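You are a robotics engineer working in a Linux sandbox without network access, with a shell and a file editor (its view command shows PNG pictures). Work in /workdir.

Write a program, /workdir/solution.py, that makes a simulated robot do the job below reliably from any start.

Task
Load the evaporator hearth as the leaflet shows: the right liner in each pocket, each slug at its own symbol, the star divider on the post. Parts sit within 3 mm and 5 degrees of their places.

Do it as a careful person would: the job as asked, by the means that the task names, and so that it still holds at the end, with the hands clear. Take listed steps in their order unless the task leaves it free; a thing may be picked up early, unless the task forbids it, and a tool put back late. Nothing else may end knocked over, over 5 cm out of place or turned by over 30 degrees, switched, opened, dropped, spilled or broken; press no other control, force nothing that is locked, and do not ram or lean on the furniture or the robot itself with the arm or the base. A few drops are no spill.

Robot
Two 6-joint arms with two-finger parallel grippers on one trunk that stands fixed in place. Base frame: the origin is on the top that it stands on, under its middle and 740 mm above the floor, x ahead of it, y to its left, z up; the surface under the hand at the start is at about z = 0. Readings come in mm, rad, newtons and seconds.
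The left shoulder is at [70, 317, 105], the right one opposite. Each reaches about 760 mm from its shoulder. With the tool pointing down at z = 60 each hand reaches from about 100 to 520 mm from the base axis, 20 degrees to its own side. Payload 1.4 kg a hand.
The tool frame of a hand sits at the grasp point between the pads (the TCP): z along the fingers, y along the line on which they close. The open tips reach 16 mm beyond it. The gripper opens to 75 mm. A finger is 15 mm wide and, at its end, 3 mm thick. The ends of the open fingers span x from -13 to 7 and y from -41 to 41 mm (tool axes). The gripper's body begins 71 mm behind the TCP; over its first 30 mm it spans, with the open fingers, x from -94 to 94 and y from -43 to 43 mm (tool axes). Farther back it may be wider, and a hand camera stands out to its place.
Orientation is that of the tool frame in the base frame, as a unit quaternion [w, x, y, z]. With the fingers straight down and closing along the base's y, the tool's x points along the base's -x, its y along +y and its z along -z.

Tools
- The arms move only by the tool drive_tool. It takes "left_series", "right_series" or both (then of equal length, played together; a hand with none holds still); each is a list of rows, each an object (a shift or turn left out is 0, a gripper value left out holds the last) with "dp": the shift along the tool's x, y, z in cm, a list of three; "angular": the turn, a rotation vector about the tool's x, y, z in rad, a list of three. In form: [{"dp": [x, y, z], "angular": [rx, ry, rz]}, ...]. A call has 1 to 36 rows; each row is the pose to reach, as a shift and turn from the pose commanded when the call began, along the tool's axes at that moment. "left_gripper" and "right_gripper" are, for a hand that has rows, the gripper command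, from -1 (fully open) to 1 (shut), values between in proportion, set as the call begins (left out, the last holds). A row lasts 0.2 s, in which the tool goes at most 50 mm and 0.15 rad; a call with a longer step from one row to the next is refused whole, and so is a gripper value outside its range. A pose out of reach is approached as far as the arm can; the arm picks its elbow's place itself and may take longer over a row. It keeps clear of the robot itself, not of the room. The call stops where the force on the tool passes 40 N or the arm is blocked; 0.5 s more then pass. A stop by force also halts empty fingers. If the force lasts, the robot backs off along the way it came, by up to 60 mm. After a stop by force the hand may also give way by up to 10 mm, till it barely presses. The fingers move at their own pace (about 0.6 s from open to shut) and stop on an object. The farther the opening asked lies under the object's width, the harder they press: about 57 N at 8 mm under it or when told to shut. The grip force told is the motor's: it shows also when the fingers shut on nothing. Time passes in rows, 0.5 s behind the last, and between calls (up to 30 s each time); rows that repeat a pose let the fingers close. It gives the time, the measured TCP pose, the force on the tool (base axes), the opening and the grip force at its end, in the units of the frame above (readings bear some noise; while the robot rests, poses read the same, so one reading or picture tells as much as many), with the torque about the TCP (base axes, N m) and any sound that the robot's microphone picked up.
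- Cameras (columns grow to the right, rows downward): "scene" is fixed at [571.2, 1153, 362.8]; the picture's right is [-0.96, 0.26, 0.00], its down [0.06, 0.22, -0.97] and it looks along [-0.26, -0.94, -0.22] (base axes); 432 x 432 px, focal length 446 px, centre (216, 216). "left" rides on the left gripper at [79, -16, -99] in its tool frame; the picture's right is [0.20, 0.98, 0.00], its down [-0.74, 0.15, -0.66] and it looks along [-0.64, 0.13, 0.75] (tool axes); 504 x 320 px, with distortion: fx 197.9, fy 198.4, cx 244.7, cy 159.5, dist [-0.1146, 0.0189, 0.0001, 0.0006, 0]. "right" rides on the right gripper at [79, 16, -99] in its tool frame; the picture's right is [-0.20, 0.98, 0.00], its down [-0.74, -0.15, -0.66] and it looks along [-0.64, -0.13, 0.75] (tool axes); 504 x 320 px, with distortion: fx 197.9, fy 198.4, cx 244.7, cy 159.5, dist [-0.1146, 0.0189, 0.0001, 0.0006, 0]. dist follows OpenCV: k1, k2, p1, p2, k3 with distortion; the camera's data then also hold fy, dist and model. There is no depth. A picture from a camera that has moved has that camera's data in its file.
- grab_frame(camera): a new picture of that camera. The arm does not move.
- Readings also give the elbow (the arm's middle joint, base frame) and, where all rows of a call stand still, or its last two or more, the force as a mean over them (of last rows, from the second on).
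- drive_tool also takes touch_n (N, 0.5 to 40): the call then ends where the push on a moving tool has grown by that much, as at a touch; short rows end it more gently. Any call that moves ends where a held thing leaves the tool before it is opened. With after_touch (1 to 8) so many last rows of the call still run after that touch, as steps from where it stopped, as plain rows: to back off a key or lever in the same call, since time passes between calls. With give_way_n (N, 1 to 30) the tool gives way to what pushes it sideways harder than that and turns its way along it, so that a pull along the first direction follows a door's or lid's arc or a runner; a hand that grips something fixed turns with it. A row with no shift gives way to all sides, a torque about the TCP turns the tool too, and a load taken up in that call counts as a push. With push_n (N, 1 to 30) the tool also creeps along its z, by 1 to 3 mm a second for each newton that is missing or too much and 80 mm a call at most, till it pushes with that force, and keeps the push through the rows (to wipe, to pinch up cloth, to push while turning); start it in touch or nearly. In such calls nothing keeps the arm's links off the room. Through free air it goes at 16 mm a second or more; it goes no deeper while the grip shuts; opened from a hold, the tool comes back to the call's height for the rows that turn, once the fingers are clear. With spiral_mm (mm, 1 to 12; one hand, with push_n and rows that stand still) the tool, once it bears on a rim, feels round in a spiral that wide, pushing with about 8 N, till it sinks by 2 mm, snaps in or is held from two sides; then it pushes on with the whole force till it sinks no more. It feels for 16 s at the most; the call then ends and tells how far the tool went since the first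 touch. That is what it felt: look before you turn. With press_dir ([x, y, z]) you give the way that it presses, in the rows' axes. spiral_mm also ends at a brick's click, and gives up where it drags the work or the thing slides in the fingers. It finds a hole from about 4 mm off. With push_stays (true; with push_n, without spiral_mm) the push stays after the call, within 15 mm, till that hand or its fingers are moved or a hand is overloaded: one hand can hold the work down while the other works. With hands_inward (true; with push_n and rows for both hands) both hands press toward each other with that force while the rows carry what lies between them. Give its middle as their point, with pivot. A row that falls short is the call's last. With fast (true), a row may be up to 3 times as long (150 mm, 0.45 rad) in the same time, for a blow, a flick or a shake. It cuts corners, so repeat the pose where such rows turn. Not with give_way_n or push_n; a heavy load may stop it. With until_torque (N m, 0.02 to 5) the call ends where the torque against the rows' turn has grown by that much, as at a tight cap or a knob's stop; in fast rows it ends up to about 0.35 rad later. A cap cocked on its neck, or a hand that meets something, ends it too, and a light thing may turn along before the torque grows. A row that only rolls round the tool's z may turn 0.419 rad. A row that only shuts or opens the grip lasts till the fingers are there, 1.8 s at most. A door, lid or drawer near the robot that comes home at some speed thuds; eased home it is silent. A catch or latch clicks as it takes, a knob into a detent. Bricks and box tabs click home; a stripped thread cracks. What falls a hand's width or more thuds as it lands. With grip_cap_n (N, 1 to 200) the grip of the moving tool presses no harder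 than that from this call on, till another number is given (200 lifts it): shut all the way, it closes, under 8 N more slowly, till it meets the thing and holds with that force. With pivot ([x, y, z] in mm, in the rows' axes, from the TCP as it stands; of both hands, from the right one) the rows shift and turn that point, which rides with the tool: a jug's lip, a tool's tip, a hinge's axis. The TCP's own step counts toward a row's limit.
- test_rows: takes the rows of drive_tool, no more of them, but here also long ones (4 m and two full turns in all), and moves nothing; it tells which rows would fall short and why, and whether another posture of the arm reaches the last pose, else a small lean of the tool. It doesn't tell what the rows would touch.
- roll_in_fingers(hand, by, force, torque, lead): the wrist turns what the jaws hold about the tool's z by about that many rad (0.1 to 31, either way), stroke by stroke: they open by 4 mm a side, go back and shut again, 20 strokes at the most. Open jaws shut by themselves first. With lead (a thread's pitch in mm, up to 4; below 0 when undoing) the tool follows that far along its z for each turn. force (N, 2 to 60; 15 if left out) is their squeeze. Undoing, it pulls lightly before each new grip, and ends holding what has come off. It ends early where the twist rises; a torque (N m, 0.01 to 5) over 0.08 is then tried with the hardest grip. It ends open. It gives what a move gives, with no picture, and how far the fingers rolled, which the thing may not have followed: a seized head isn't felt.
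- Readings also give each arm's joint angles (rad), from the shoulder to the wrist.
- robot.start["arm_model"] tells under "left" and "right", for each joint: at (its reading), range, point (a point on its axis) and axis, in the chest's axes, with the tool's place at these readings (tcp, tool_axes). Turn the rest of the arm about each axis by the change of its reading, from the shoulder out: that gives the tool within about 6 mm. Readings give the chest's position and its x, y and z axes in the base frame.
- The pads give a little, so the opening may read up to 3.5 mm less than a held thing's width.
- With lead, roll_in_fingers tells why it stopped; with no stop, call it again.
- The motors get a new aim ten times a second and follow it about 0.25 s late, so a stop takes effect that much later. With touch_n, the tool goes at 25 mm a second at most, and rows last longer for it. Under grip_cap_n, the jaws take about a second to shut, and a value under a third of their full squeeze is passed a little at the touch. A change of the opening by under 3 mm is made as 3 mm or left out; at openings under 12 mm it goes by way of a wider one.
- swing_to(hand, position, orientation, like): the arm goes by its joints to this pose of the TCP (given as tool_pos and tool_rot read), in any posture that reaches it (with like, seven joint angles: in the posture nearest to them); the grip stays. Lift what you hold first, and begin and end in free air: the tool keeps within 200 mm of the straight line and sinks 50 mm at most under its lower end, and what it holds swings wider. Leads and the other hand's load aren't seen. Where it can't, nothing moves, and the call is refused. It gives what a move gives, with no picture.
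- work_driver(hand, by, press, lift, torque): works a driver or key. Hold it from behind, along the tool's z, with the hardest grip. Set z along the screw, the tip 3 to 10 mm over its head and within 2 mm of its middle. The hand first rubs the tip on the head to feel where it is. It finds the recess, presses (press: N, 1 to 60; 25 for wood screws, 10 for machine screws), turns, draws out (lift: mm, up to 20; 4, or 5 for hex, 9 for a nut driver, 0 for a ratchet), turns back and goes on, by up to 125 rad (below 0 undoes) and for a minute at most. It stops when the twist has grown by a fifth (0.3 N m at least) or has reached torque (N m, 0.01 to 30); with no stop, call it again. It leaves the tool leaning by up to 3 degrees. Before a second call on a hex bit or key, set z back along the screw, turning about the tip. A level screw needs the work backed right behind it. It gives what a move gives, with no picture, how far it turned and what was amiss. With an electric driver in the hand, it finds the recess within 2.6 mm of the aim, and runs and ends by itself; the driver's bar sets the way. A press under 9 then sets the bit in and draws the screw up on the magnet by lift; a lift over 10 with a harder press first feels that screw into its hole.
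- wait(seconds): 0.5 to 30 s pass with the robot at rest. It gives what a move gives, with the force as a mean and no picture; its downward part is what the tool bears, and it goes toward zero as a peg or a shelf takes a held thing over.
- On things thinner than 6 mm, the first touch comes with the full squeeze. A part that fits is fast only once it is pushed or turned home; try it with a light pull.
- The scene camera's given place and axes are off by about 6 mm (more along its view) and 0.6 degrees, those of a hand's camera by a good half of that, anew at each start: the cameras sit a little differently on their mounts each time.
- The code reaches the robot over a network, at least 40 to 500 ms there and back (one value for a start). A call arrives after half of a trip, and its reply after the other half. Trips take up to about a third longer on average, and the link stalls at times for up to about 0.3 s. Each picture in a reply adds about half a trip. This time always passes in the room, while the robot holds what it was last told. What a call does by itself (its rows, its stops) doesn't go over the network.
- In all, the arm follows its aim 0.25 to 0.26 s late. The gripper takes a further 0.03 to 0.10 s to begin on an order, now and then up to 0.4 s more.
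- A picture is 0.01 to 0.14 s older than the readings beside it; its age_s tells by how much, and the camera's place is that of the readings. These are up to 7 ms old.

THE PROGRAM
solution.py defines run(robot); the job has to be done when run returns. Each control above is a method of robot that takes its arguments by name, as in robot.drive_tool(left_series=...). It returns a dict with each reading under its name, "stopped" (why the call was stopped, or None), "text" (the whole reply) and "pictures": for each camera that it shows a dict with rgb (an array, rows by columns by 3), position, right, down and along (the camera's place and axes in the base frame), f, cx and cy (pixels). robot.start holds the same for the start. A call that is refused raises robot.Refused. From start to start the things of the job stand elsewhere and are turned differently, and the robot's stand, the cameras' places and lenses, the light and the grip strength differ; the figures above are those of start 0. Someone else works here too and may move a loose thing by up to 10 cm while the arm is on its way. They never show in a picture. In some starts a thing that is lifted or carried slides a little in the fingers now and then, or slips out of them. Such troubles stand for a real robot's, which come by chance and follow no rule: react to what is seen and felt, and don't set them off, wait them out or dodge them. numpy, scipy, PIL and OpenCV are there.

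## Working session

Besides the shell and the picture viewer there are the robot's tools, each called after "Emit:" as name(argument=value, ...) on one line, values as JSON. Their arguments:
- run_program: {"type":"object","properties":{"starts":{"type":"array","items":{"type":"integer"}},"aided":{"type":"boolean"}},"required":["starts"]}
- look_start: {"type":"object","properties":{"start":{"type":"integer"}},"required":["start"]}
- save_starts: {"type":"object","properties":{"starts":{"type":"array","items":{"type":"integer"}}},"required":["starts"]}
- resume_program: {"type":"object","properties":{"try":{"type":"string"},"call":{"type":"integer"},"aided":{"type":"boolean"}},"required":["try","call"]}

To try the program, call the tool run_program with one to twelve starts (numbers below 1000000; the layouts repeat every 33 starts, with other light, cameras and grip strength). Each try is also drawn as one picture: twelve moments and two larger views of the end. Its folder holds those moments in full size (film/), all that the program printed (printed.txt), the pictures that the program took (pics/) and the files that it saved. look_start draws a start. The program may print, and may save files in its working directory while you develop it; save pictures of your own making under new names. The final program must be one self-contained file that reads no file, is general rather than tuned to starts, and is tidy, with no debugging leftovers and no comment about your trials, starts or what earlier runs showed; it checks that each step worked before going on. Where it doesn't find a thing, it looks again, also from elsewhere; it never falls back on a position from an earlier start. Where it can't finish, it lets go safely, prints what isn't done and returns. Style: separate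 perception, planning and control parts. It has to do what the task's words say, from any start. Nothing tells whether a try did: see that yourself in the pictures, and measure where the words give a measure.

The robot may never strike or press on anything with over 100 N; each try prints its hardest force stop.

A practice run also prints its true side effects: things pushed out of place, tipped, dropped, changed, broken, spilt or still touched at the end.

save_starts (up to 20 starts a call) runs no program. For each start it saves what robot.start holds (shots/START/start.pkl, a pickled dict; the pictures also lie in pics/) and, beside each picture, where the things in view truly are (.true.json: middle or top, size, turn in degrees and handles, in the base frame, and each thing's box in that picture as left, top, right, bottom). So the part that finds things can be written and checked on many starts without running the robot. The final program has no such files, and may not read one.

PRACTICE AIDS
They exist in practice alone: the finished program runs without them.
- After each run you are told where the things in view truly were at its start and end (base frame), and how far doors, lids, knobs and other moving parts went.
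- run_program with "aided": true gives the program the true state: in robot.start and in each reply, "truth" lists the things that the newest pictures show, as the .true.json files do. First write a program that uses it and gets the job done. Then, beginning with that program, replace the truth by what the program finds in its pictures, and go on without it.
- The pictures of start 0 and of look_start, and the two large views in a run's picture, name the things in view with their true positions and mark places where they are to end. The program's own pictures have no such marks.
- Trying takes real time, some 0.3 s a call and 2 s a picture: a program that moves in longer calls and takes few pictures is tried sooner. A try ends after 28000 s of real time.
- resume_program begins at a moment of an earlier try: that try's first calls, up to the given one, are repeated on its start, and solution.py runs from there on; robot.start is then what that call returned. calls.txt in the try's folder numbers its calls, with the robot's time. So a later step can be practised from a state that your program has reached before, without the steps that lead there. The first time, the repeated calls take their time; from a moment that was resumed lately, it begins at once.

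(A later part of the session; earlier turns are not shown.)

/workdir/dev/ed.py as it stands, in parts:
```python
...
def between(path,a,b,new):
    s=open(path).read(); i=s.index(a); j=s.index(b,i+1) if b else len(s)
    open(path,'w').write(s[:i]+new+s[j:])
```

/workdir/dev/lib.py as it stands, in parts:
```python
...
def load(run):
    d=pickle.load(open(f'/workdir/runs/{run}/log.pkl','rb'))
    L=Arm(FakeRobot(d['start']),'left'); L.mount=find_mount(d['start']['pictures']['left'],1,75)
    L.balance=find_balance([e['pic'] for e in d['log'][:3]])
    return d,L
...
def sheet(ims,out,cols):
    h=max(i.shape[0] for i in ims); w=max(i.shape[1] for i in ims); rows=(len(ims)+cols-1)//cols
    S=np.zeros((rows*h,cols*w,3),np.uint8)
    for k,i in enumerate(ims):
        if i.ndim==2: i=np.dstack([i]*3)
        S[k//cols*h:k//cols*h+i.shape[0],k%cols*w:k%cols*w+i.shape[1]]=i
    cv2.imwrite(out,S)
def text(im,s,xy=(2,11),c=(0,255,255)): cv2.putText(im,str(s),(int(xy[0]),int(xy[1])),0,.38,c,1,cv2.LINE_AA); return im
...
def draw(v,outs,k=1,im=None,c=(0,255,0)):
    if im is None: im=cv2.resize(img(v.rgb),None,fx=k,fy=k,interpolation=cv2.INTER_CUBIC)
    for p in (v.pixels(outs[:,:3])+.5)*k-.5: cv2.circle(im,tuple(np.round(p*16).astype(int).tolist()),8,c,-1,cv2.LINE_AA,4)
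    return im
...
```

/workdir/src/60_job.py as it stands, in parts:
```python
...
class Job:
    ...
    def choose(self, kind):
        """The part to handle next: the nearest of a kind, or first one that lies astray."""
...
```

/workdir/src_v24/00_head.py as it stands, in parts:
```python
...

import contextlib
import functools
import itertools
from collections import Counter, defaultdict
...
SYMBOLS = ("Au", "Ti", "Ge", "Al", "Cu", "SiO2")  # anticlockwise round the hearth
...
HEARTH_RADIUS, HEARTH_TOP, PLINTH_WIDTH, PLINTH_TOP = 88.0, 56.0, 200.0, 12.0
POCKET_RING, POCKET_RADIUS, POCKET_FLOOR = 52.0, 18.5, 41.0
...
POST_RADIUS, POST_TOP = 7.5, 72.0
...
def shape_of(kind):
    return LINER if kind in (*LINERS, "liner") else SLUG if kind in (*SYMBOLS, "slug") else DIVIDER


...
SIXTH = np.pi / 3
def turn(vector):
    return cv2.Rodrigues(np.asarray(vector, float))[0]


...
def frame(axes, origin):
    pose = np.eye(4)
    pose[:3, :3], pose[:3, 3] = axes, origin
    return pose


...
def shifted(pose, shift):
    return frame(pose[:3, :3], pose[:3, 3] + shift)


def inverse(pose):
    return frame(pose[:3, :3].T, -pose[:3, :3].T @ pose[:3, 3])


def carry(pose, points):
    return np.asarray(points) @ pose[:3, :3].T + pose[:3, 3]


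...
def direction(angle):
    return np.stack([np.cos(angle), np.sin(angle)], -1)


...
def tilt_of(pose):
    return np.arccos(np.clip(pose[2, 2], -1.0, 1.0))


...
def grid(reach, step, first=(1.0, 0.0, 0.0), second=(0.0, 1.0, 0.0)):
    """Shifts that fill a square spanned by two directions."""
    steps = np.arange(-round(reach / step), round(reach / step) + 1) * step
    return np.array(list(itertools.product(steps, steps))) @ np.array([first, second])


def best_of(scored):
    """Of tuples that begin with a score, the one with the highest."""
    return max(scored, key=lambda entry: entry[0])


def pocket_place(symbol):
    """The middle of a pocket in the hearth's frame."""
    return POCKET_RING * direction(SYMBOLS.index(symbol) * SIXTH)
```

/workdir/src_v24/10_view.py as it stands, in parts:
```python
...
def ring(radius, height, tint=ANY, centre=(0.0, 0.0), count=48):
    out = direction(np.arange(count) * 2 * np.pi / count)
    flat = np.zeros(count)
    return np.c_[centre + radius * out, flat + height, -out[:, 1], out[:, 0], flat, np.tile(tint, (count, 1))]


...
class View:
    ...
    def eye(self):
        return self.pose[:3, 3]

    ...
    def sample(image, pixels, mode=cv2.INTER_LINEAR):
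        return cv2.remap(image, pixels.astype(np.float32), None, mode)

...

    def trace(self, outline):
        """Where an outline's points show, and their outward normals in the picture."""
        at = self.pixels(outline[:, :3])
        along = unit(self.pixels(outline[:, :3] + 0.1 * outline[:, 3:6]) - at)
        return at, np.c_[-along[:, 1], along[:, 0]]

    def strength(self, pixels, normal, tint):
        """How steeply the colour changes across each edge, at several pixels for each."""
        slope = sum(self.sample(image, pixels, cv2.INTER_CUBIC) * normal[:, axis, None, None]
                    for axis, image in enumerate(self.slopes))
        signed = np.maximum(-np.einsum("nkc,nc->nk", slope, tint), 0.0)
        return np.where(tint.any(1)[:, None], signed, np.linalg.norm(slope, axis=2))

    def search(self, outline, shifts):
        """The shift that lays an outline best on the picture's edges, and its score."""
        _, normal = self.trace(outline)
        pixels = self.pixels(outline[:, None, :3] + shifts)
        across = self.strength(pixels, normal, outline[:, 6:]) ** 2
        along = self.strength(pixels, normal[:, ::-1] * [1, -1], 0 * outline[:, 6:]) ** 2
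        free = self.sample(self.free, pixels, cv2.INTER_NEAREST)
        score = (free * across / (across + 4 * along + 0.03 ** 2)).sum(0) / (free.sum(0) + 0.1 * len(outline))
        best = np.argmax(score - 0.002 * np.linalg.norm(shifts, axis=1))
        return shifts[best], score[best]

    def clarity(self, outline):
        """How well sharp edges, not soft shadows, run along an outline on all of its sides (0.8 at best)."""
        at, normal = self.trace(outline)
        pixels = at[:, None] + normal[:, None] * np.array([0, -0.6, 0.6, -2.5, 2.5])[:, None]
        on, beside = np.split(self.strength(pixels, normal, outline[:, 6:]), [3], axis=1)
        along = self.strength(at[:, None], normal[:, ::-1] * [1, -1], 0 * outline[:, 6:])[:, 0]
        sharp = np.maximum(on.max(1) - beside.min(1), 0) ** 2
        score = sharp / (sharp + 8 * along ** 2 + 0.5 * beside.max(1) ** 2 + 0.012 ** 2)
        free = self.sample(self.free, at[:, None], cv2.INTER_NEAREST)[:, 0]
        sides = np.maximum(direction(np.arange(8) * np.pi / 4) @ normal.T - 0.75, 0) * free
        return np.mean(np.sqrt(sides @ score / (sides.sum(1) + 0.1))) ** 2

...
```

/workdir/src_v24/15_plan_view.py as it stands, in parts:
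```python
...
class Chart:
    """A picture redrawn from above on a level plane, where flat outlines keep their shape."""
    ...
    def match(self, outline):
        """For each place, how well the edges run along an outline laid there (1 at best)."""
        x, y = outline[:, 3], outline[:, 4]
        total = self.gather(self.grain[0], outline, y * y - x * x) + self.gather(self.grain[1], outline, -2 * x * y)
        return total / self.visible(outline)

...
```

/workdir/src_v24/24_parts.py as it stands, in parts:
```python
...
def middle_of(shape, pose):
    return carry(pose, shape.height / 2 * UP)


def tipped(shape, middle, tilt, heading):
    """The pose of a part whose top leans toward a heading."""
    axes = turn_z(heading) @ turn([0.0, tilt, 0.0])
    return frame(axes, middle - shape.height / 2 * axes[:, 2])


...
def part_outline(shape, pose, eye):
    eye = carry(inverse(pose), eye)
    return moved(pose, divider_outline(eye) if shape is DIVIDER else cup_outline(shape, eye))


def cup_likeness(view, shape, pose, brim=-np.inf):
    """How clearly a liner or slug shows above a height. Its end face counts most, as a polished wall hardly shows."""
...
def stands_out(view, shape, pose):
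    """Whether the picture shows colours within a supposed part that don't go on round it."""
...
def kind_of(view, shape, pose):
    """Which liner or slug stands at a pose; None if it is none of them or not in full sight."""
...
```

View /workdir/view/a.png

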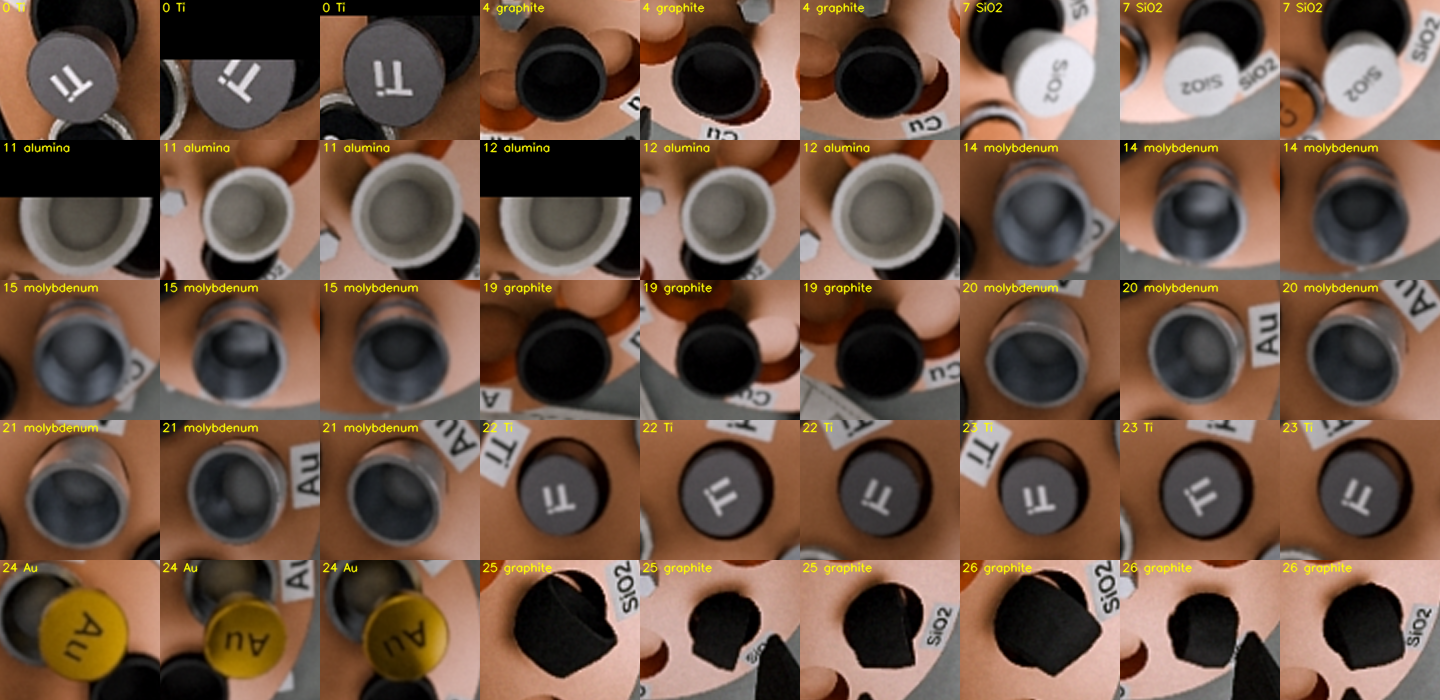

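```bash
cd /workdir; cat dev/ed.py; python3 - <<'E'
import sys; sys.path.insert(0,'dev')
s=open('src/10_view.py').read()
old=s[s.index('    def search(self, outline, shifts):'):s.index('    def clarity')]
new='''    def scores(self, outline, shifts):
        """For each shift, how well it lays an outline on the picture's edges (1 at best)."""
        _, normal = self.trace(outline)
        pixels = self.pixels(outline[:, None, :3] + shifts)
        across = self.strength(pixels, normal, outline[:, 6:]) ** 2
        along = self.strength(pixels, normal[:, ::-1] * [1, -1], 0 * outline[:, 6:]) ** 2
        free = self.sample(self.free, pixels, cv2.INTER_NEAREST)
        return (free * across / (across + 4 * along + 0.03 ** 2)).sum(0) / (free.sum(0) + 0.1 * len(outline))

    def search(self, outline, shifts):
        """The shift that lays an outline best on the picture's edges, and its score."""
        scores = self.scores(outline, shifts)
        best = np.argmax(scores - 0.002 * np.linalg.norm(shifts, axis=1))
        return shifts[best], scores[best]

'''
s=s.replace(old,new)
s=s.replace('''    def trace(self, outline):''','''    def without(self, outline):
        """The same view, blind to the edges along a densely drawn outline."""
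        blind = np.zeros(self.free.shape, np.uint8)
        for x, y in np.round(self.pixels(outline[:, :3])).astype(int):
            cv2.circle(blind, (x, y), 1, 1, -1)
        view = copy.copy(self)
        view.slopes = [slope * (1 - blind[..., None]) for slope in self.slopes]
        return view

    def trace(self, outline):''')
open('src/10_view.py','w').write(s)
s=open('src/00_head.py').read(); open('src/00_head.py','w').write(s.replace('import contextlib\n','import contextlib\nimport copy\n'))
E
cat > dev/t8.py <<'E'
exec(open('/workdir/dev/lib.py').read())
R=pickle.load(open('/workdir/dev/t7.pkl','rb'))
SECT=(((14.0,41),(18.5,56)), ((11.5,45),(15.5,57),(15.6,64),(19,64),(19.1,56)), ((14.8,69),(14.9,64),(19,64),(19.1,56)))
def relief(loaded,points):
    index=np.round(np.arctan2(points[...,1],points[...,0])/SIXTH).astype(int)%6
    d=np.linalg.norm(points[...,:2]-POCKET_RING*direction(index*SIXTH),axis=-1)
    fill=np.array([sum(p==s for _,p in loaded) for s in SYMBOLS])[index]
    h=np.choose(fill,[np.interp(d,*zip(*s)) for s in SECT])
    return np.where(np.linalg.norm(points[...,:2],axis=-1)<POST_RADIUS,POST_TOP,h)
def known_edges(loaded):
    pieces=[ring(HEARTH_RADIUS,HEARTH_TOP,count=900)]
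    for s in SYMBOLS:
        fill=sum(p==s for _,p in loaded)
        for r,h in (((14,41),(18.5,56)),((11.5,45),(15.6,64),(19,64)),((15,68),(19,64)))[fill]:
            pieces.append(ring(r,h,centre=pocket_place(s),count=200))
    return np.vstack(pieces)
ATT=[(t,h*2*np.pi/n) for t,n in ((0,1),(.25,6),(.5,10),(.8,12),(1.3,14),(1.7,14),(np.pi,1)) for h in range(n)]
def search(views,kind,loaded):
    shape=shape_of(kind); E=known_edges(loaded); W=[v.without(E) for v in views]
    charts=[[Chart(v,(0,0),z,110,1.5) for v in W] for z in (68,77,86)]
    S=np.max([sum(c.match(ring(shape.radius,0,count=96)) for c in cs) for cs in charts],axis=0)/len(W)
    pl=charts[0][0].places; S*=np.linalg.norm(pl[...,:2],axis=2)<HEARTH_RADIUS
    peaks=S==cv2.dilate(S,np.ones((17,17)))
    places=pl[peaks][np.argsort(-S[peaks])[:4]]
    hull=np.vstack([ring(r*s,h,count=24)[:,:3] for r,h in shape.profile for s in (1,.8,.5)])
    C=[]
    for p in places:
        for t,h in ATT:
            pose=tipped(shape,p,t,h); sh=grid(12,2.)
            pts=carry(pose,hull)[None]+sh[:,None]
            sh[:,2]=(relief(loaded,pts)-pts[...,2]).max(1)
            sc=np.mean([v.scores(part_outline(shape,pose,v.eye),sh) for v in W],axis=0)
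            C.append((sc.max(),shifted(pose,sh[sc.argmax()])))
    C.sort(key=lambda c:-c[0])
    def like(pose,V=W): return np.mean(sorted(cup_likeness(v,shape,pose,HEARTH_TOP) for v in V)[-2:])
    out=[]
    for s0,pose in C[:6]:
        best=(like(pose),pose)
        for size in (1.5,1,.6):
            for step in np.vstack([np.eye(6),-np.eye(6)])*size:
                m=frame(np.eye(3),middle_of(shape,best[1])); q=m@frame(turn(.08*step[3:]),step[:3]*(1,1,2))@inverse(m)@best[1]
                best=best_of([best,(like(q),q)])
        out.append((*best,s0,like(best[1],views)))
    return sorted(out,key=lambda c:-c[0]),places
def one(i):
    r=R[i]; t=time.time(); out,places=search(r['views'],r['kind'],r['loaded']); shape=shape_of(r['kind'])
    l,pose,s0,raw=out[0]; m=middle_of(shape,pose)
    s=f"{i} {r['kind'][:4]} l{l:.2f} s{s0:.2f} raw{raw:.2f} {m.round(0)} t{np.degrees(tilt_of(pose)):.0f} {[str(kind_of(v,shape,pose))[:4] for v in r['views']]} {[int(stands_out(v,shape,pose)) for v in r['views']]} | "+(f"err{(m-r['odd'][1]).round(1)} t{r['odd'][2]} near{np.linalg.norm(places[:,:2]-r['odd'][1][:2],axis=1).round(0)}" if r['odd'] else '-')+f" {time.time()-t:.1f}s"
    v=r['views'][-1]; im=draw(v,part_outline(shape,pose,v.eye),2); c=(v.pixels(m)*2).astype(int)
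    return s,text(cv2.warpAffine(im,np.array([[1.,0,80-c[0]],[0,1,70-c[1]]]),(160,140)),i)
import multiprocessing as mp
cv2.setNumThreads(1)
with mp.Pool(2) as p: O=p.map(one,range(len(R)),1)
print(*[o[0] for o in O],sep='\n'); sheet([o[1] for o in O],'/workdir/view/a.png',9)
E
OMP_NUM_THREADS=1 python3 dev/t8.py
```

```text
def edit(path,*pairs):
    s=open(path).read()
    for a,b in pairs:
        assert s.count(a)==1,(path,s.count(a),a)
        s=s.replace(a,b)
    open(path,'w').write(s)
def between(path,a,b,new):
    s=open(path).read(); i=s.index(a); j=s.index(b,i+1) if b else len(s)
    open(path,'w').write(s[:i]+new+s[j:])
0 Ti l0.49 s0.32 raw0.28 [ 33. -36.  80.] t6 ['Ge', 'Al', 'None'] [1, 0, 1] | err[ 20.4 -79.3   4.2] t0 near[39. 89. 76. 94.] 7.1s
1 Al l0.49 s0.35 raw0.26 [ 32. -36.  79.] t7 ['Ge', 'Al', 'Cu'] [1, 1, 1] | - 6.7s
2 Al l0.45 s0.34 raw0.32 [ 31. -34.  76.] t5 ['None', 'None', 'Cu'] [1, 1, 1] | - 5.3s
3 Ge l0.53 s0.37 raw0.42 [ 26. -32.  81.] t17 ['None', 'None', 'Ge'] [1, 1, 1] | - 6.3s
4 grap l0.62 s0.46 raw0.64 [-23. -22.  69.] t1 ['grap', 'grap', 'grap'] [1, 1, 1] | err[0.8 1.3 1.3] t0 near[ 1. 68. 54. 81.] 5.2s
5 grap l0.50 s0.25 raw0.42 [ 27. -44.  53.] t9 ['None', 'alum', 'None'] [1, 1, 0] | - 5.5s
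6 grap l0.53 s0.31 raw0.37 [ 26. -44.  66.] t175 ['None', 'None', 'None'] [1, 1, 1] | - 6.4s
7 SiO2 l0.60 s0.51 raw0.58 [ 16. -53.  78.] t0 ['SiO2', 'SiO2', 'SiO2'] [1, 0, 0] | err[1.3 0.  2. ] t0 near[ 64.  85.   2. 106.] 6.4s
8 grap l0.62 s0.31 raw0.49 [ 28. -44.  67.] t173 ['None', 'None', 'None'] [0, 1, 1] | - 7.8s
9 grap l0.50 s0.30 raw0.30 [-23.  44.  66.] t14 ['moly', 'None', 'moly'] [1, 1, 1] | - 7.3s
10 grap l0.51 s0.31 raw0.34 [-23.  44.  66.] t13 ['alum', 'None', 'moly'] [1, 1, 1] | - 8.1s
11 alum l0.73 s0.61 raw0.78 [ 27. -15.  75.] t24 ['alum', 'alum', 'alum'] [1, 1, 1] | err[-1.3 -0.9  2.6] t20 near[79. 60.  8. 79.] 7.5s
12 alum l0.76 s0.63 raw0.78 [ 30. -15.  77.] t29 ['alum', 'alum', 'alum'] [1, 0, 1] | err[ 1.2 -1.3  5. ] t20 near[79. 60.  6. 79.] 5.7s
13 moly l0.53 s0.34 raw0.35 [ 25. -42.  64.] t16 ['None', 'grap', 'grap'] [1, 1, 1] | - 7.7s
14 moly l0.63 s0.37 raw0.46 [ 27. -44.  67.] t173 ['None', 'None', 'None'] [1, 1, 1] | err[52.   1.4 -4.3] t2 near[50.  4. 85. 52.] 5.8s
15 moly l0.45 s0.38 raw0.43 [-27. -48.  76.] t34 ['grap', 'grap', 'grap'] [1, 1, 1] | err[-1.5 -2.7  5.1] t2 near[50.  4. 85. 52.] 7.7s
16 grap l0.49 s0.31 raw0.23 [-24.  42.  66.] t12 ['moly', 'grap', 'moly'] [0, 1, 1] | - 7.6s
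17 Al l0.53 s0.33 raw0.31 [-24.  38.  82.] t14 ['Ge', 'Cu', 'Ge'] [1, 1, 1] | - 7.1s
18 Al l0.53 s0.38 raw0.30 [-22.  40.  80.] t12 ['Ge', 'Cu', 'Ge'] [1, 1, 1] | - 7.0s
19 grap l0.58 s0.51 raw0.57 [-48. -30.  69.] t0 ['grap', 'grap', 'grap'] [1, 1, 1] | err[-0.8  0.2  0.7] t0 near[ 6. 78. 72. 34.] 7.7s
20 moly l0.54 s0.30 raw0.35 [29. 44. 65.] t8 ['grap', 'None', 'grap'] [1, 1, 1] | err[-23.7  44.5   6.5] t27 near[48. 51. 98. 89.] 7.6s
21 moly l0.46 s0.34 raw0.42 [ 28. -42.  63.] t28 ['None', 'grap', 'grap'] [1, 1, 1] | err[-24.3 -41.6   4.3] t27 near[48. 50. 98. 87.] 7.7s
22 Ti l0.74 s0.53 raw0.67 [25. 46. 57.] t14 ['Ti', 'Ti', 'Ti'] [1, 1, 1] | err[ 0.5 -1.2  3.8] t0 near[49. 91.  1. 99.] 7.1s
23 Ti l0.76 s0.54 raw0.63 [25. 46. 59.] t16 ['Ti', 'Ti', 'Ti'] [1, 1, 1] | err[ 0.5 -1.2  5.8] t0 near[49. 91.  1. 99.] 7.1s
24 Au l0.71 s0.57 raw0.66 [24. 47. 54.] t5 ['Ti', 'None', 'Ti'] [1, 1, 0] | err[-29.   60.9 -21.8] t0 near[98. 40. 66. 76.] 7.0s
25 grap l0.67 s0.38 raw0.59 [28. 46. 67.] t172 ['None', 'None', 'None'] [1, 1, 0] | err[ 3.5 89.8  5.5] t75 near[ 85.  90. 100.  56.] 7.4s
26 grap l0.65 s0.36 raw0.56 [28. 46. 68.] t173 ['None', 'None', 'None'] [1, 1, 0] | err[ 2.8 89.1  4.5] t98 near[ 86. 100.  89.   4.] 7.7s
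```

View /workdir/view/a.png

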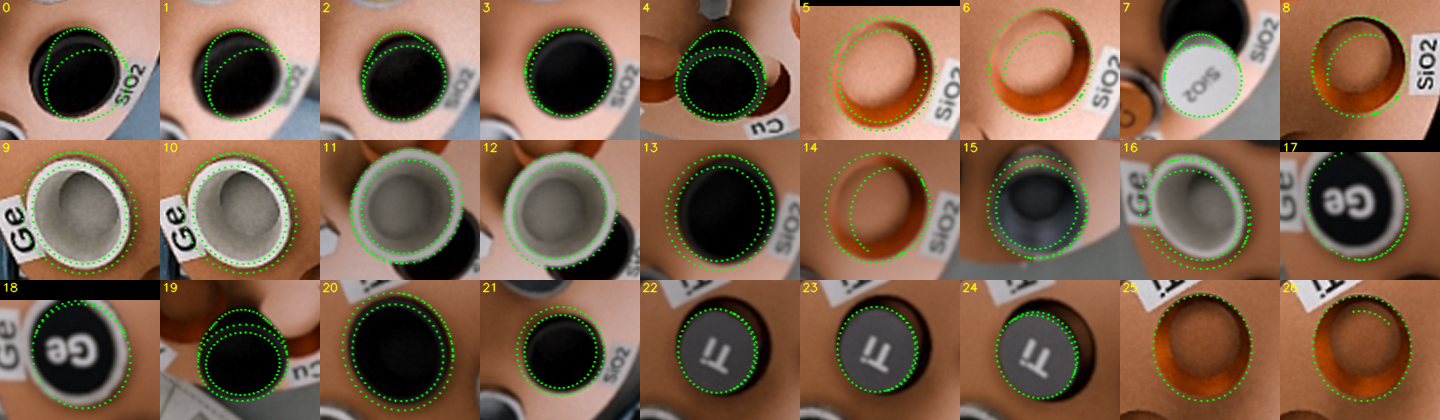

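```bash
cd /workdir; python3 - <<'E'
import sys; sys.path.insert(0,'dev')
from ed import *
between('dev/t8.py','    charts=[[','    hull=','''    pl=grid(84,2.); n=int(len(pl)**.5)
    S=np.max([sum(v.scores(ring(shape.radius,z),pl) for v in W) for z in (68,74,80,86)],axis=0)*(np.linalg.norm(pl,axis=1)<84)
    peaks=S==cv2.dilate(S.reshape(n,n),np.ones((13,13))).ravel()
    places=pl[peaks][np.argsort(-S[peaks])[:4]]
''')
between('dev/t8.py','    def like(','def one','''    def like(pose): return np.mean(sorted(cup_likeness(v,shape,pose,HEARTH_TOP) for v in views)[-2:])
    def nov(pose): return np.mean(sorted(v.search(o[o[:,2]>HEARTH_TOP],grid(.6,.6))[1] for v in W for o in [part_outline(shape,pose,v.eye)])[-2:])
    out=[]
    for s0,pose in C[:8]:
        best=(like(pose),pose)
        for size in (1.5,1,.6):
            for step in np.vstack([np.eye(6)[:5],-np.eye(6)[:5]])*size:
                m=frame(np.eye(3),middle_of(shape,best[1])); q=m@frame(turn(.08*step[3:]),step[:3]*(1,1,2))@inverse(m)@best[1]
                best=best_of([best,(like(q),q)])
        out.append((best[0]*nov(best[1]),best[1],nov(best[1]),best[0]))
    return sorted(out,key=lambda c:-c[0]),places
''')
E
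OMP_NUM_THREADS=1 python3 dev/t8.py
```

```text
0 Ti l0.46 s0.68 raw0.68 [11. 42. 76.] t19 ['Ti', 'None', 'Ti'] [1, 1, 1] | err[-1.7 -1.8 -0.1] t0 near[ 1. 58. 37. 84.] 8.9s
1 Al l0.18 s0.48 raw0.38 [ 30. -32.  78.] t9 ['Cu', 'None', 'Cu'] [1, 1, 1] | - 9.5s
2 Al l0.19 s0.37 raw0.51 [-18.  46.  83.] t13 ['Ti', 'None', 'Cu'] [1, 1, 1] | - 9.0s
3 Ge l0.22 s0.51 raw0.43 [ 31. -34.  81.] t23 ['Au', 'None', 'Ge'] [1, 1, 1] | - 9.8s
4 grap l0.41 s0.64 raw0.64 [-23. -23.  69.] t1 ['grap', 'grap', 'grap'] [1, 1, 1] | err[0.8 0.7 1.3] t0 near[ 3. 54. 69. 81.] 10.1s
5 grap l0.28 s0.53 raw0.52 [ 27. -43.  65.] t172 ['None', 'None', 'None'] [1, 1, 1] | - 11.0s
6 grap l0.26 s0.54 raw0.48 [ 28. -43.  65.] t170 ['None', 'None', 'None'] [1, 1, 1] | - 10.3s
7 SiO2 l0.39 s0.61 raw0.63 [ 16. -52.  78.] t3 ['SiO2', 'SiO2', 'SiO2'] [1, 0, 0] | err[1.2 1.  2.2] t0 near[  1.  66. 105.  40.] 10.6s
8 grap l0.20 s0.42 raw0.47 [28. 42. 67.] t26 ['grap', 'None', 'grap'] [1, 0, 1] | - 10.2s
9 grap l0.15 s0.35 raw0.42 [-25.  46.  71.] t41 ['moly', 'None', 'moly'] [1, 1, 1] | - 11.2s
10 grap l0.15 s0.36 raw0.42 [-23.  42.  70.] t19 ['moly', 'None', 'grap'] [1, 1, 1] | - 10.3s
11 alum l0.55 s0.68 raw0.80 [ 28. -14.  75.] t17 ['alum', 'alum', 'alum'] [1, 1, 1] | err[-0.3  0.1  2.6] t20 near[ 4. 78. 62. 57.] 11.0s
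12 alum l0.55 s0.69 raw0.79 [ 28. -14.  75.] t18 ['alum', 'alum', 'alum'] [1, 1, 1] | err[-0.3 -0.3  2.8] t20 near[ 6. 78. 62. 77.] 10.2s
13 moly l0.19 s0.31 raw0.62 [ 26. -44.  69.] t173 ['None', 'None', 'None'] [1, 1, 1] | - 9.4s
14 moly l0.25 s0.47 raw0.53 [ 26. -43.  64.] t171 ['None', 'None', 'None'] [1, 1, 1] | err[51.5  2.3 -6.5] t2 near[ 5. 51. 87. 51.] 9.6s
15 moly l0.17 s0.41 raw0.43 [-25. -44.  75.] t10 ['grap', 'grap', 'grap'] [1, 1, 1] | err[0.5 1.3 4.4] t2 near[ 5. 89. 51. 51.] 8.2s
16 grap l0.16 s0.43 raw0.37 [28. 44. 71.] t35 ['None', 'None', 'None'] [0, 0, 0] | - 9.6s
17 Al l0.34 s0.46 raw0.74 [-24.  44.  75.] t168 ['None', 'None', 'None'] [1, 1, 1] | - 7.6s
18 Al l0.24 s0.43 raw0.56 [-24.  45.  75.] t170 ['None', 'None', 'None'] [1, 1, 1] | - 9.9s
19 grap l0.31 s0.55 raw0.56 [-47. -29.  68.] t4 ['grap', 'grap', 'grap'] [1, 1, 1] | err[-0.7  1.1  0.5] t0 near[ 4. 73. 34. 38.] 11.0s
20 moly l0.36 s0.58 raw0.62 [52.  0. 60.] t24 ['grap', 'grap', 'grap'] [1, 1, 1] | err[-0.3  0.   0.9] t27 near[ 2. 47. 49. 81.] 10.1s
21 moly l0.32 s0.55 raw0.59 [52. -0. 58.] t24 ['grap', 'grap', 'grap'] [1, 0, 1] | err[-0.3 -0.  -1.1] t27 near[ 3. 47. 49. 87.] 10.8s
22 Ti l0.46 s0.64 raw0.72 [24. 45. 55.] t16 ['Ti', 'Ti', 'Ti'] [1, 1, 1] | err[-0.  -1.7  2.1] t0 near[48.  2. 79. 45.] 8.3s
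23 Ti l0.42 s0.58 raw0.73 [24. 46. 52.] t9 ['Ti', 'Ti', 'Ti'] [1, 1, 1] | err[-0.  -0.7 -0.9] t0 near[48.  2. 79. 55.] 9.8s
24 Au l0.45 s0.65 raw0.70 [23. 46. 54.] t10 ['Ti', 'None', 'Ti'] [1, 1, 1] | err[-29.9  59.4 -21.9] t0 near[ 97.  65.   1. 118.] 7.9s
25 grap l0.38 s0.51 raw0.75 [28. 47. 66.] t173 ['None', 'None', 'None'] [1, 1, 1] | err[ 4.  90.4  4.3] t75 near[10. 86. 90. 55.] 10.8s
26 grap l0.25 s0.47 raw0.53 [ 25. -39.  70.] t100 ['None', 'None', 'None'] [1, 1, 1] | err[0.3 4.1 7. ] t98 near[ 9. 45. 89. 86.] 7.8s
```

View /workdir/view/a.png

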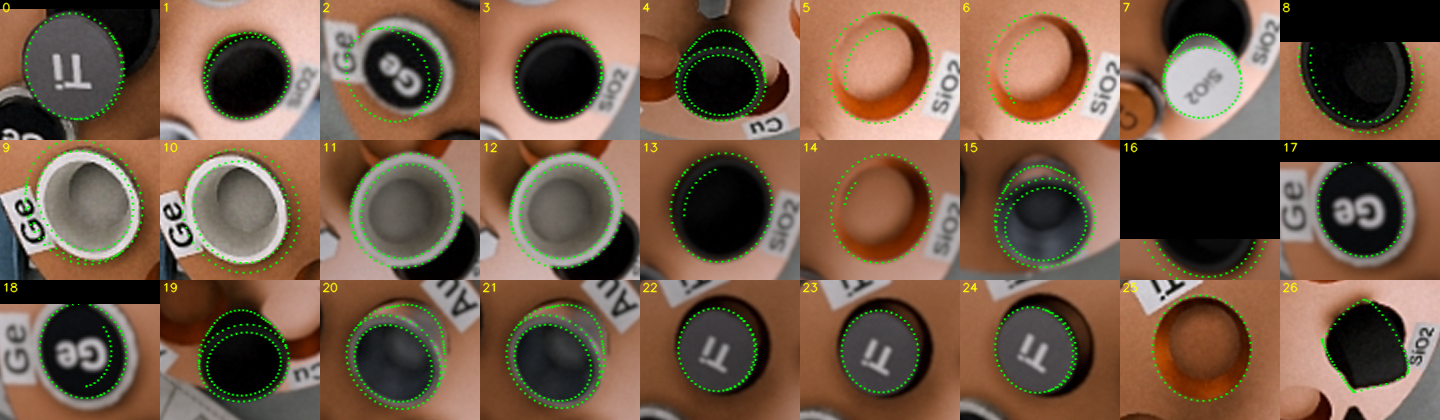

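```bash
cd /workdir; grep -l astray runs/02[45]*/out.txt; grep -h -B3 astray runs/02[45]*/out.txt | grep -v level | cut -c1-150 | head -20; cat src/30_plan.py
```

```text
runs/024_start198/out.txt
    seating Ti [0.28, 0.32, 0.34, 0.63]
    seating Ti [0.28, 0.32, 0.34, 0.63]
    astray 0.41 [26.  45.  63.3] 0.35
# ======================================================================================
# Planning
# ======================================================================================

JOINTS = [0, 1, 3, 4, 5, 6]  # the readings that belong to real joints
FULL_OPENING = 75.0
GAPE, NARROW_GAPE = 20.0, 10.0  # how much wider than a part the fingers open, off and on the hearth
GRIP_POINT = np.array([0.0, 0.0, 15.0])  # the middle of the fingertips
HOVER = 42.0  # height over a grasp or a release at which the first close look is taken
TRAVEL_HEIGHT = 120.0


@dataclass(eq=False)
class Part:
    kind: str  # its shape's name as long as it isn't recognised
    pose: np.ndarray

    @property
    def shape(self):
        return shape_of(self.kind)

    @property
    def known(self):
        return self.kind != self.shape.name

    @property
    def place(self):
        return middle_of(self.shape, self.pose)[:2]

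    @property
    def drum(self):
        """An upright drum (x, y, radius, top) that holds its body."""
        return (*self.place, self.shape.radius + 3 * np.sin(tilt_of(self.pose)), carry(self.pose, body_of(self.shape))[:, 2].max())


@dataclass
class Seat:
    """A place where a part can be set down."""

    holder: str  # "hearth" or a tray's name
    pose: np.ndarray  # the part's pose in the holder's frame
    depth: float  # from the mouth down to the seat


def final_seat(kind, place):
    shape = shape_of(kind)
    return Seat("hearth", standing(pocket_place(place) if place in SYMBOLS else (0, 0), SIXTH / 2, shape.seat), shape.mouth - shape.seat)


@dataclass
class Bench:
    """What is known of the things on the bench."""

    holders: dict = field(default_factory=dict)  # the poses of the hearth and the trays
    leaflet: np.ndarray = None
    loose: list = field(default_factory=list)  # parts that have been seen outside their places
    hints: dict = field(default_factory=lambda: defaultdict(list))  # for a shape, where to look for it, best last
    dead_ends: list = field(default_factory=list)  # parts that seemed to lie astray but couldn't be taken
    upset: set = field(default_factory=set)  # the shapes of which a part may have fallen over
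    loaded: list = field(default_factory=list)  # the leaflet's steps that are done

    @property
    def hearth(self):
        return self.holders.get("hearth")

    def pose_of(self, seat):
        return self.holders[seat.holder] @ seat.pose

    def outside(self, holder, place):
        """How far a place lies outside a holder's edge."""
        local = carry(inverse(self.holders[holder]), [*place[:2], 0.0])[:2]
        if holder == "hearth":
            return np.linalg.norm(local) - HEARTH_RADIUS
        return np.max(np.abs(local) - np.array(TRAY_SIZES[holder]) / 2)

    def holder_near(self, place):
        return min(self.holders, key=lambda holder: self.outside(holder, place))

    def floor_at(self, place):
        holder = self.holder_near(place)
        return 0.0 if self.outside(holder, place) > 0 else HEARTH_TOP if holder == "hearth" else TRAY_FLOOR

    def shift(self, holder, pose):
        """Gives a holder a new pose, and with it the parts on and by it."""
        for part in self.loose + self.dead_ends:
            if self.holder_near(part.pose[:3, 3]) == holder:
                part.pose = pose @ inverse(self.holders[holder]) @ part.pose
        self.holders[holder] = pose

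    def miss(self, shape, place):
        """Notes that a part has to be looked for near a place."""
        self.hints[shape].append(place)
        self.upset.add(shape)

    def forget(self, part):
        if part in self.astray(part.shape):
            self.dead_ends.append(part)
        self.loose.remove(part)
        self.miss(part.shape, part.place)

    def has_room_for(self, part):
        """Whether a part that seems to show on the bench can be there, or is only the likeness of something else."""
        if self.floor_at(part.place) == 0:
            return all(apart(other.pose, part.pose) > 0.8 * BLADE_REACH for other in self.loose if other.shape is DIVIDER)
        return self.holder_near(part.place) in ("liner", part.shape.name)

    def note(self, shape, parts):
        """Replaces the loose parts of a shape; of several at one place, the first counts."""
        kept = []
        for part in parts:
            if all(np.linalg.norm(part.place - other.place) > 1.7 * shape.radius for other in kept):
                kept.append(part)
        self.loose = [part for part in self.loose if part.shape is not shape] + kept

    def on_hearth(self, part):
        return self.outside("hearth", part.place) < 0

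    def by_hearth(self, part):
        """Whether a part is so near to the hearth that this may hide it from the hand's camera."""
        return self.outside("hearth", part.place) < 35 and self.floor_at(part.place) != TRAY_FLOOR

    def astray(self, shape):
        """The liners or slugs that lie fallen over, or wrongly on or close by the hearth."""
        return [part for part in self.loose if part.shape is shape is not DIVIDER and (self.by_hearth(part) or not upright(part.pose))
                and sum(np.linalg.norm(part.place - other.place) < 1.5 * shape.radius for other in self.dead_ends) < 2]

    def pending(self):
        return [step for step in LEAFLET_STEPS if step not in self.loaded]

    def on_top(self):
        """The steps done whose parts aren't covered by others."""
        return [(kind, place) for kind, place in self.loaded if kind not in LINERS or (place, place) not in self.loaded]

    def stock(self, shape):
        """The kinds of a shape that are known to stand loose."""
        return Counter(part.kind for part in self.loose if part.shape is shape and part.known)

    def wanted(self, shape):
        """The kinds of a shape that are still to be loaded."""
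        return Counter(kind for kind, _ in self.pending() if shape_of(kind) is shape)


class Chain:
    """The kinematics of one arm."""

    def __init__(self, model, chest):
        self.rest = np.array(model["at"])[JOINTS]
        self.low, self.high = np.array(model["range"])[JOINTS].T
        self.points = np.array(model["point"])[JOINTS] + chest
        self.axes = unit(np.array(model["axis"])[JOINTS])
        self.tool = frame(turn(turn_vector(np.array(model["tool_axes"]).T)), np.array(model["tcp"]) + chest)
        self.foot = self.points[0, :2]

    def bearing(self, place):
        return np.arctan2(place[1] - self.foot[1], place[0] - self.foot[0])

    def links(self, joints):
        """The tool's pose, and a point on and the direction of each joint's axis."""
        pose, points, axes = np.eye(4), [], []
        for point, axis, angle in zip(self.points, self.axes, joints - self.rest):
            points.append(carry(pose, point))
            axes.append(pose[:3, :3] @ axis)
            rotation = turn(axis * angle)
            pose = pose @ frame(rotation, point - rotation @ point)
        return pose @ self.tool, np.array(points), np.array(axes)

    def pose(self, joints):
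        return self.links(joints)[0]

    def step(self, joints, start, goal):
        """The change of the joints that takes the tool from one pose to another nearby."""
        pose, points, axes = self.links(joints)
        slope = np.r_[np.cross(axes, pose[:3, 3] - points).T, 200 * axes.T]
        miss = np.r_[goal[:3, 3] - start[:3, 3], 200 * turn_vector(goal[:3, :3] @ start[:3, :3].T)]
        return np.linalg.solve(slope.T @ slope + 10 * np.eye(6), slope.T @ miss)

    def leeway(self, joints):
        """How far the joints are from their limits and the elbow from being stretched."""
        return min(np.min(joints - self.low), np.min(self.high - joints), (joints[2] - 0.35) / 3)

    def solve(self, goal):
        """The joint angles for a pose, elbow up; None if it is out of reach."""
        wrist = carry(goal, [-44, 0, -165])
        if np.linalg.norm(wrist[:2] - self.foot) > 600:
            return None
        swing = self.bearing(wrist) - self.bearing(self.points[3])
        joints = np.array([self.rest[0] + self.axes[0, 2] * swing, 0.4, 1.5, 1.0, np.pi / 2, 0.0])
        for _ in range(25):
            change = self.step(joints, self.pose(joints), goal)
            joints += change / max(1.0, np.abs(change).max() / 0.5)
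            if np.abs(change).max() < 1e-4:
                exact = np.linalg.norm(self.pose(joints)[:3, 3] - goal[:3, 3]) < 0.2
                return joints if exact and self.leeway(joints) > 0 else None
        return None

    def balls(self, joints, opening):
        """Three sets of balls (x, y, z, radius): they cover the hand, the forearm and the upper arm with its foot."""
        pose, points, _ = self.links(joints)
        finger = np.array([[2, 1.5, 11, 4], [-4, 1.5, 11, 4], [0, 3, 0, 6], [-11, 3, 0, 6], [-3, 6, -16, 10],
                           [-20, 4, -16, 10], [-18, 8, -40, 24], [-10, 8, -60, 22], [-55, 4, -64, 24]])
        finger = finger + [0, opening / 2, 0, 0]
        body = [[x, y, -86, 30] for x in (-20, -70) for y in (-28, 28)]
        hand = np.vstack([finger, finger * [1, -1, 1, 1], body, [[-44, 0, -135, 38], [30, 0, -112, 18]],
                          [[86, y, -106, 26] for y in (-16, 16)]])
        hand[:, :3] = carry(pose, hand[:, :3])
        wrist = carry(pose, [-44, 0, -165])
        forearm = [np.r_[points[3] + share * (points[2] - points[3]), 48] for share in np.linspace(0, 1, 6)]
        upper_arm = [np.r_[points[1] + share * (points[2] - points[1]), 38] for share in np.linspace(0, 1, 9)]
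        plate = [[*(self.foot + (0, y)), 11, 64] for y in np.linspace(-52, 52, 5)]
        return (hand, np.vstack([np.r_[wrist + 1.4 * (points[4] - wrist), 44], *forearm]),
                np.vstack([plate, [[*self.foot, z, 42] for z in (55, 90)], upper_arm]))


def hand_axes(heading, tilt):
    """Fingers down and closing level, then leant by tilt so that they point along the heading."""
    return turn_z(heading) @ turn([0.0, -tilt, 0.0]) @ np.diag([-1.0, 1.0, -1.0])


def over_foot(arm, bearing, radius, height, tilt):
    """A pose in the arm's plane."""
    return frame(hand_axes(bearing, tilt), [*(arm.chain.foot + radius * direction(bearing)), height])


def parking_pose(arm):
    return over_foot(arm, 1.5 * arm.side, 250, 200, 0.5)


def gap_to_drum(balls, x, y, radius, top):
    outside = np.c_[np.linalg.norm(balls[:, :2] - (x, y), axis=1) - radius, balls[:, 2] - top]
    distance = np.linalg.norm(np.maximum(outside, 0), axis=1) + np.minimum(outside.max(1), 0)
    return np.min(distance - balls[:, 3])


def gap_to_rod(balls, start, end, radius):
    along = np.subtract(end, start)
    share = np.clip((balls[:, :3] - start) @ along / (along @ along), 0, 1)
    return np.min(np.linalg.norm(balls[:, :3] - start - share[:, None] * along, axis=1) - balls[:, 3]) - radius


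def gap_between(balls, others):
    return np.min(np.linalg.norm(balls[:, None, :3] - others[:, :3], axis=2) - balls[:, 3:] - others[:, 3])


def gap_to_leaflet(balls, leaflet):
    """The stand is taken a little larger than it is, as its pose is known only roughly."""
    x, y, z = carry(inverse(leaflet), balls[:, :3]).T
    front = z * np.sin(LEAFLET_LEAN) - (y + LEAFLET_DEPTH / 2 + 10) * np.cos(LEAFLET_LEAN)
    section = np.max([front, y - LEAFLET_DEPTH / 2, z - LEAFLET_HEIGHT], axis=0)
    outside = np.c_[np.abs(x) - LEAFLET_WIDTH / 2 - 25, section]
    return np.min(np.linalg.norm(np.maximum(outside, 0), axis=1) + np.minimum(outside.max(1), 0) - balls[:, 3])


def crowding(arm, bench, joints, opening):
    """0 where a posture keeps a comfortable distance from everything, 1 or more where it touches."""
    read = arm.chain.pose(joints)
    hand, forearm, upper_arm = arm.chain.balls(joints, opening)
    own_gap = gap_between(hand, upper_arm)  # the robot judges this one by its readings
    hand[:, :3] = carry(arm.as_true(read) @ inverse(read), hand[:, :3])
    bare = whole = np.vstack([hand, forearm])
    if arm.load and arm.load.shape is DIVIDER:
        tips = moved(arm.as_true(read) @ arm.load.pose, ring(BLADE_REACH - 8, 9.0, count=12))
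        load = np.c_[tips[:, :3], np.full(12, 10.0)]
        arms = np.vstack([upper_arm, arm.neighbour])
        whole, own_gap = np.vstack([bare, load]), min(own_gap, gap_between(load, arms[arms[:, 2] > 20]))  # it passes over the foot plates
    gaps = [(arm.chain.leeway(joints), 0.1),
            (np.min(bare[:, 2] - bare[:, 3]), 2),
            (gap_to_drum(whole, 0, 0, 55, 75), 20),
            (gap_to_rod(whole, (0, 0, 90), (-130, 0, 600), 36), 20),
            (own_gap - 6, 16),
            (gap_between(bare, arm.neighbour), 40)]
    if bench.hearth is not None:
        for radius, top in ((HEARTH_RADIUS, HEARTH_TOP), (POCKET_RING + LINER.radius, POST_TOP - 4)):
            gaps.append((gap_to_drum(bare[bare[:, 3] > 8], *bench.hearth[:2, 3], radius, top), 6))
        gaps.append((np.min(carry(inverse(bench.hearth), bare[:, :3])[:, 0] - bare[:, 3]) + WALL_DISTANCE, 30))
    if bench.leaflet is not None:
        gaps.append((gap_to_leaflet(whole, bench.leaflet), 35))
    for part in bench.loose:
        gaps.append((gap_to_drum(hand, *part.drum), 6))
        if part.shape is DIVIDER:
            gaps.append((gap_to_drum(hand, *part.place, BLADE_REACH, part.pose[2, 3] + BLADE_HEIGHT), 6))
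    return max(0.0, *(1 - gap / comfortable for gap, comfortable in gaps))


def cheapest(options, extra):
    """Of options (cost, value), the value whose cost and extra cost are least together, and that sum."""
    best = (None, np.inf)
    for cost, value in sorted(options, key=lambda option: option[0]):
        if cost >= best[1]:
            break
        best = min(best, (value, cost + extra(value)), key=lambda option: option[1])
    return best


def strain(arm, bench, pose, opening, heights=(0.0, HOVER)):
    """The cost of being at a pose and over it: it grows near other things and near the end of the reach."""
    worst = 0.0
    for height in heights:
        joints = arm.joints_for(shifted(pose, height * UP))
        worst = np.inf if joints is None else max(worst, crowding(arm, bench, joints, opening))
        if worst >= 1:
            return np.inf
    return worst + 4 * worst ** 3


def plan_view(arm, bench, target, distance, aside=0.0):
    """A free pose from which the camera looks down on a point, clear of the fingers; None if there is none."""
    in_tool = arm.mount[:3, 3] + distance * unit(np.array([-0.27, 0.05, 0.96]))
    options = []
    for tilt, roll in itertools.product(np.arange(0.0, 0.9, 0.1), np.arange(-1.5, 1.6, 0.3)):
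        axes = hand_axes(arm.chain.bearing(target) + roll, tilt)
        pose = frame(axes, target - axes @ in_tool)
        options.append((tilt + 0.6 * abs(roll - aside), shifted(pose, max(0.0, TRAVEL_HEIGHT - pose[2, 3]) * UP)))
    return cheapest(options, lambda pose: strain(arm, bench, pose, FULL_OPENING, (0.0,)))[0]


def plan_search(bench, holder):
    """The places to look at for a part, in turn: a tray, the way from it to the hearth, all round."""
    tray, hearth = bench.holders[holder][:2, 3], bench.hearth[:2, 3]
    middle = (tray + hearth) / 2
    return [tray, tray, middle, hearth, *(middle + 270 * direction(np.arange(6) * SIXTH))]


def roll_of(arm, pose):
    """How far the hand is turned out of the arm's plane."""
    return wrap(np.arctan2(-pose[0, 1], pose[1, 1]) - arm.chain.bearing(pose[:3, 3]))


def plan_release(arm, bench, shape, held, seat):
    """The pose in its seat's frame in which a held part is set down most easily (or None), and its cost.

    In a tray, a liner or slug may be let go aslant where the hand can't turn it upright.
    """
    count = 6 if shape is DIVIDER else 24
    attitudes = [np.eye(3)] if abs(held[1, 2]) < 0.3 else []
    if shape is not DIVIDER and seat.holder != "hearth":
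        attitudes += [hand_axes(0.0, tilt) @ held[:3, :3] for tilt in np.arange(-0.96, 1.0, 0.12)]
    options = []
    for yaw, attitude in itertools.product(np.arange(count) * 2 * np.pi / count, attitudes):
        axes = turn_z(yaw) @ attitude
        pose = grounded(shape, frame(axes, -shape.height / 2 * axes[:, 2]), 0.0)
        tool = bench.pose_of(seat) @ pose @ inverse(held)
        if tool[2, 2] < -0.55 and abs(roll_of(arm, tool)) < 2.1:
            options.append((0.3 * abs(roll_of(arm, tool)) + 4 * tilt_of(pose), (pose, tool)))
    choice, cost = cheapest(options, lambda option: strain(arm, bench, option[1], 2 * shape.radius + NARROW_GAPE))
    return choice and choice[0], cost


def plan_opening(bench, part):
    return 2 * part.shape.radius + (NARROW_GAPE if bench.on_hearth(part) else GAPE)


def plan_grasp(arm, bench, part, seats):
    """The tool's pose in a part's frame that serves best to take it to one of some seats (or None), and its cost."""
    shape = part.shape
    others = replace(bench, loose=[other for other in bench.loose if other is not part])
    floor = shape.mouth if bench.on_hearth(part) else bench.floor_at(part.place)
    options = []
    steepest = shape.steepest if any(seat.holder == "hearth" for seat in seats) else 1.0
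    for tilt, roll in itertools.product(np.arange(-0.45, steepest, 0.05 if upright(part.pose) else 0.1), np.arange(-1.8, 1.9, 0.3)):
        axes = hand_axes(arm.chain.bearing(part.place) + roll, tilt)
        lengthwise = abs(axes[:, 1] @ part.pose[:3, 2])  # a lying part can be taken by its ends too
        tips = carry(part.pose, (shape.height / 2 if lengthwise > 0.93 else shape.height - shape.bite + 4) * UP) - 4 * UP
        tips[2] = max(tips[2], floor + 3 + 7 * abs(tilt))
        if not 0.17 < lengthwise <= 0.93:
            options.append((1.5 * abs(tilt - 0.1) + 0.3 * abs(roll), frame(axes, tips - axes @ GRIP_POINT)))
    release_costs = {}

    def extra(pose):
        cost = strain(arm, others, pose, plan_opening(bench, part))
        held = inverse(pose) @ part.pose
        lean = round(np.arctan2(held[0, 2], held[2, 2]), 2) if abs(held[1, 2]) < 0.3 else None
        if cost < np.inf and lean not in release_costs:
            costs = (plan_release(arm, others, shape, held, seat)[1] for seat in seats)
            release_costs[lean] = next(filter(np.isfinite, costs), np.inf)
        return cost + release_costs.get(lean, 0.0)

    pose, cost = cheapest(options, extra)
    return None if pose is None else inverse(part.pose) @ pose, cost


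def plan_rests(arm, bench, part):
    """Some free spots for a part in the trays whose contents are known, at an easy distance from an arm."""
    radius = BLADE_REACH if part.shape is DIVIDER else part.shape.radius + GAPE
    rests = []
    for tray in filter(bench.holders.__contains__, ["liner"] if part.shape is LINER else TRAY_SIZES):
        options = []
        for spot in grid(80, 10):
            seat = Seat(tray, standing(spot, 0.0, TRAY_FLOOR), TRAY_RIM - TRAY_FLOOR)
            place = bench.pose_of(seat)[:2, 3]
            room = min((np.linalg.norm(place - other.place) - other.shape.radius for other in bench.loose if other is not part), default=100)
            if room > radius and bench.outside(tray, place) < 1 - radius:
                options.append((min(room, 100) - np.linalg.norm(spot) - 0.8 * abs(np.linalg.norm(place - arm.chain.foot) - 300), seat))
        for _ in range(3):
            rests += [best_of(options)[1]] if options else []
            options = [(ease, seat) for ease, seat in options if apart(seat.pose, rests[-1].pose) > 35]
    return sorted(rests, key=lambda seat: seat.holder != "slug")


def plan_path(arm, bench, goal):
    """Joint angles that lead up, round the arm's foot and down to a pose; None if there is no free way."""
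    def polar(pose):
        return np.array([np.linalg.norm(pose[:2, 3] - arm.chain.foot), pose[2, 3], arm.chain.bearing(pose[:3, 3]),
                         roll_of(arm, pose), np.arctan2(-pose[2, 0], -pose[2, 2])])

    def joints_at(radius, height, bearing, roll, tilt):
        for give in np.arange(0.0, 0.5, 0.07):
            axes = turn_z(bearing) @ turn([0, -give, 0]) @ hand_axes(roll, tilt)
            joints = arm.joints_for(frame(axes, [*(arm.chain.foot + radius * direction(bearing)), height]))
            if joints is not None and arm.chain.leeway(joints) > 0.04:
                return joints
        return None

    ends = np.array([polar(arm.pose), polar(goal)])
    ends[:, 1] = np.maximum(ends[:, 1], TRAVEL_HEIGHT + (20 if arm.load and arm.load.shape is DIVIDER else 0))
    count = 3 + int(apart(arm.pose, goal) / 45 + abs(ends[1, 3] - ends[0, 3]) / 0.4)
    last = arm.joints_for(goal)
    best = (None, 0.85)
    bulges = ((0, 0), (60, 0), (-60, 0), (0, 50), (120, 0), (-120, 0), (60, 60), (-100, 60))
    for bulge, stagger in itertools.product(bulges, (0.0, 0.8)):  # staggered, the arm swings while it is drawn in
        shares = np.linspace(0, 1, int(count * (1 + stagger)))
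        early = np.array([1, 0, 0, 0, 1]) == (ends[1, 0] < ends[0, 0])
        stations = ends[0] + (ends[1] - ends[0]) * np.clip(shares[:, None] * (1 + stagger) - stagger * ~early, 0, 1)
        stations[:, :2] += np.outer(np.sin(np.pi * shares), bulge)
        path = [joints_at(*station) for station in stations] + [last]
        if all(joints is not None for joints in path):
            crowd = max(crowding(arm, bench, joints, arm.opening) for joints in path[1:-1])
            if crowd < best[1] - 0.05:
                best = (path, crowd)
            if crowd < 0.2:
                break
    return best[0]
```

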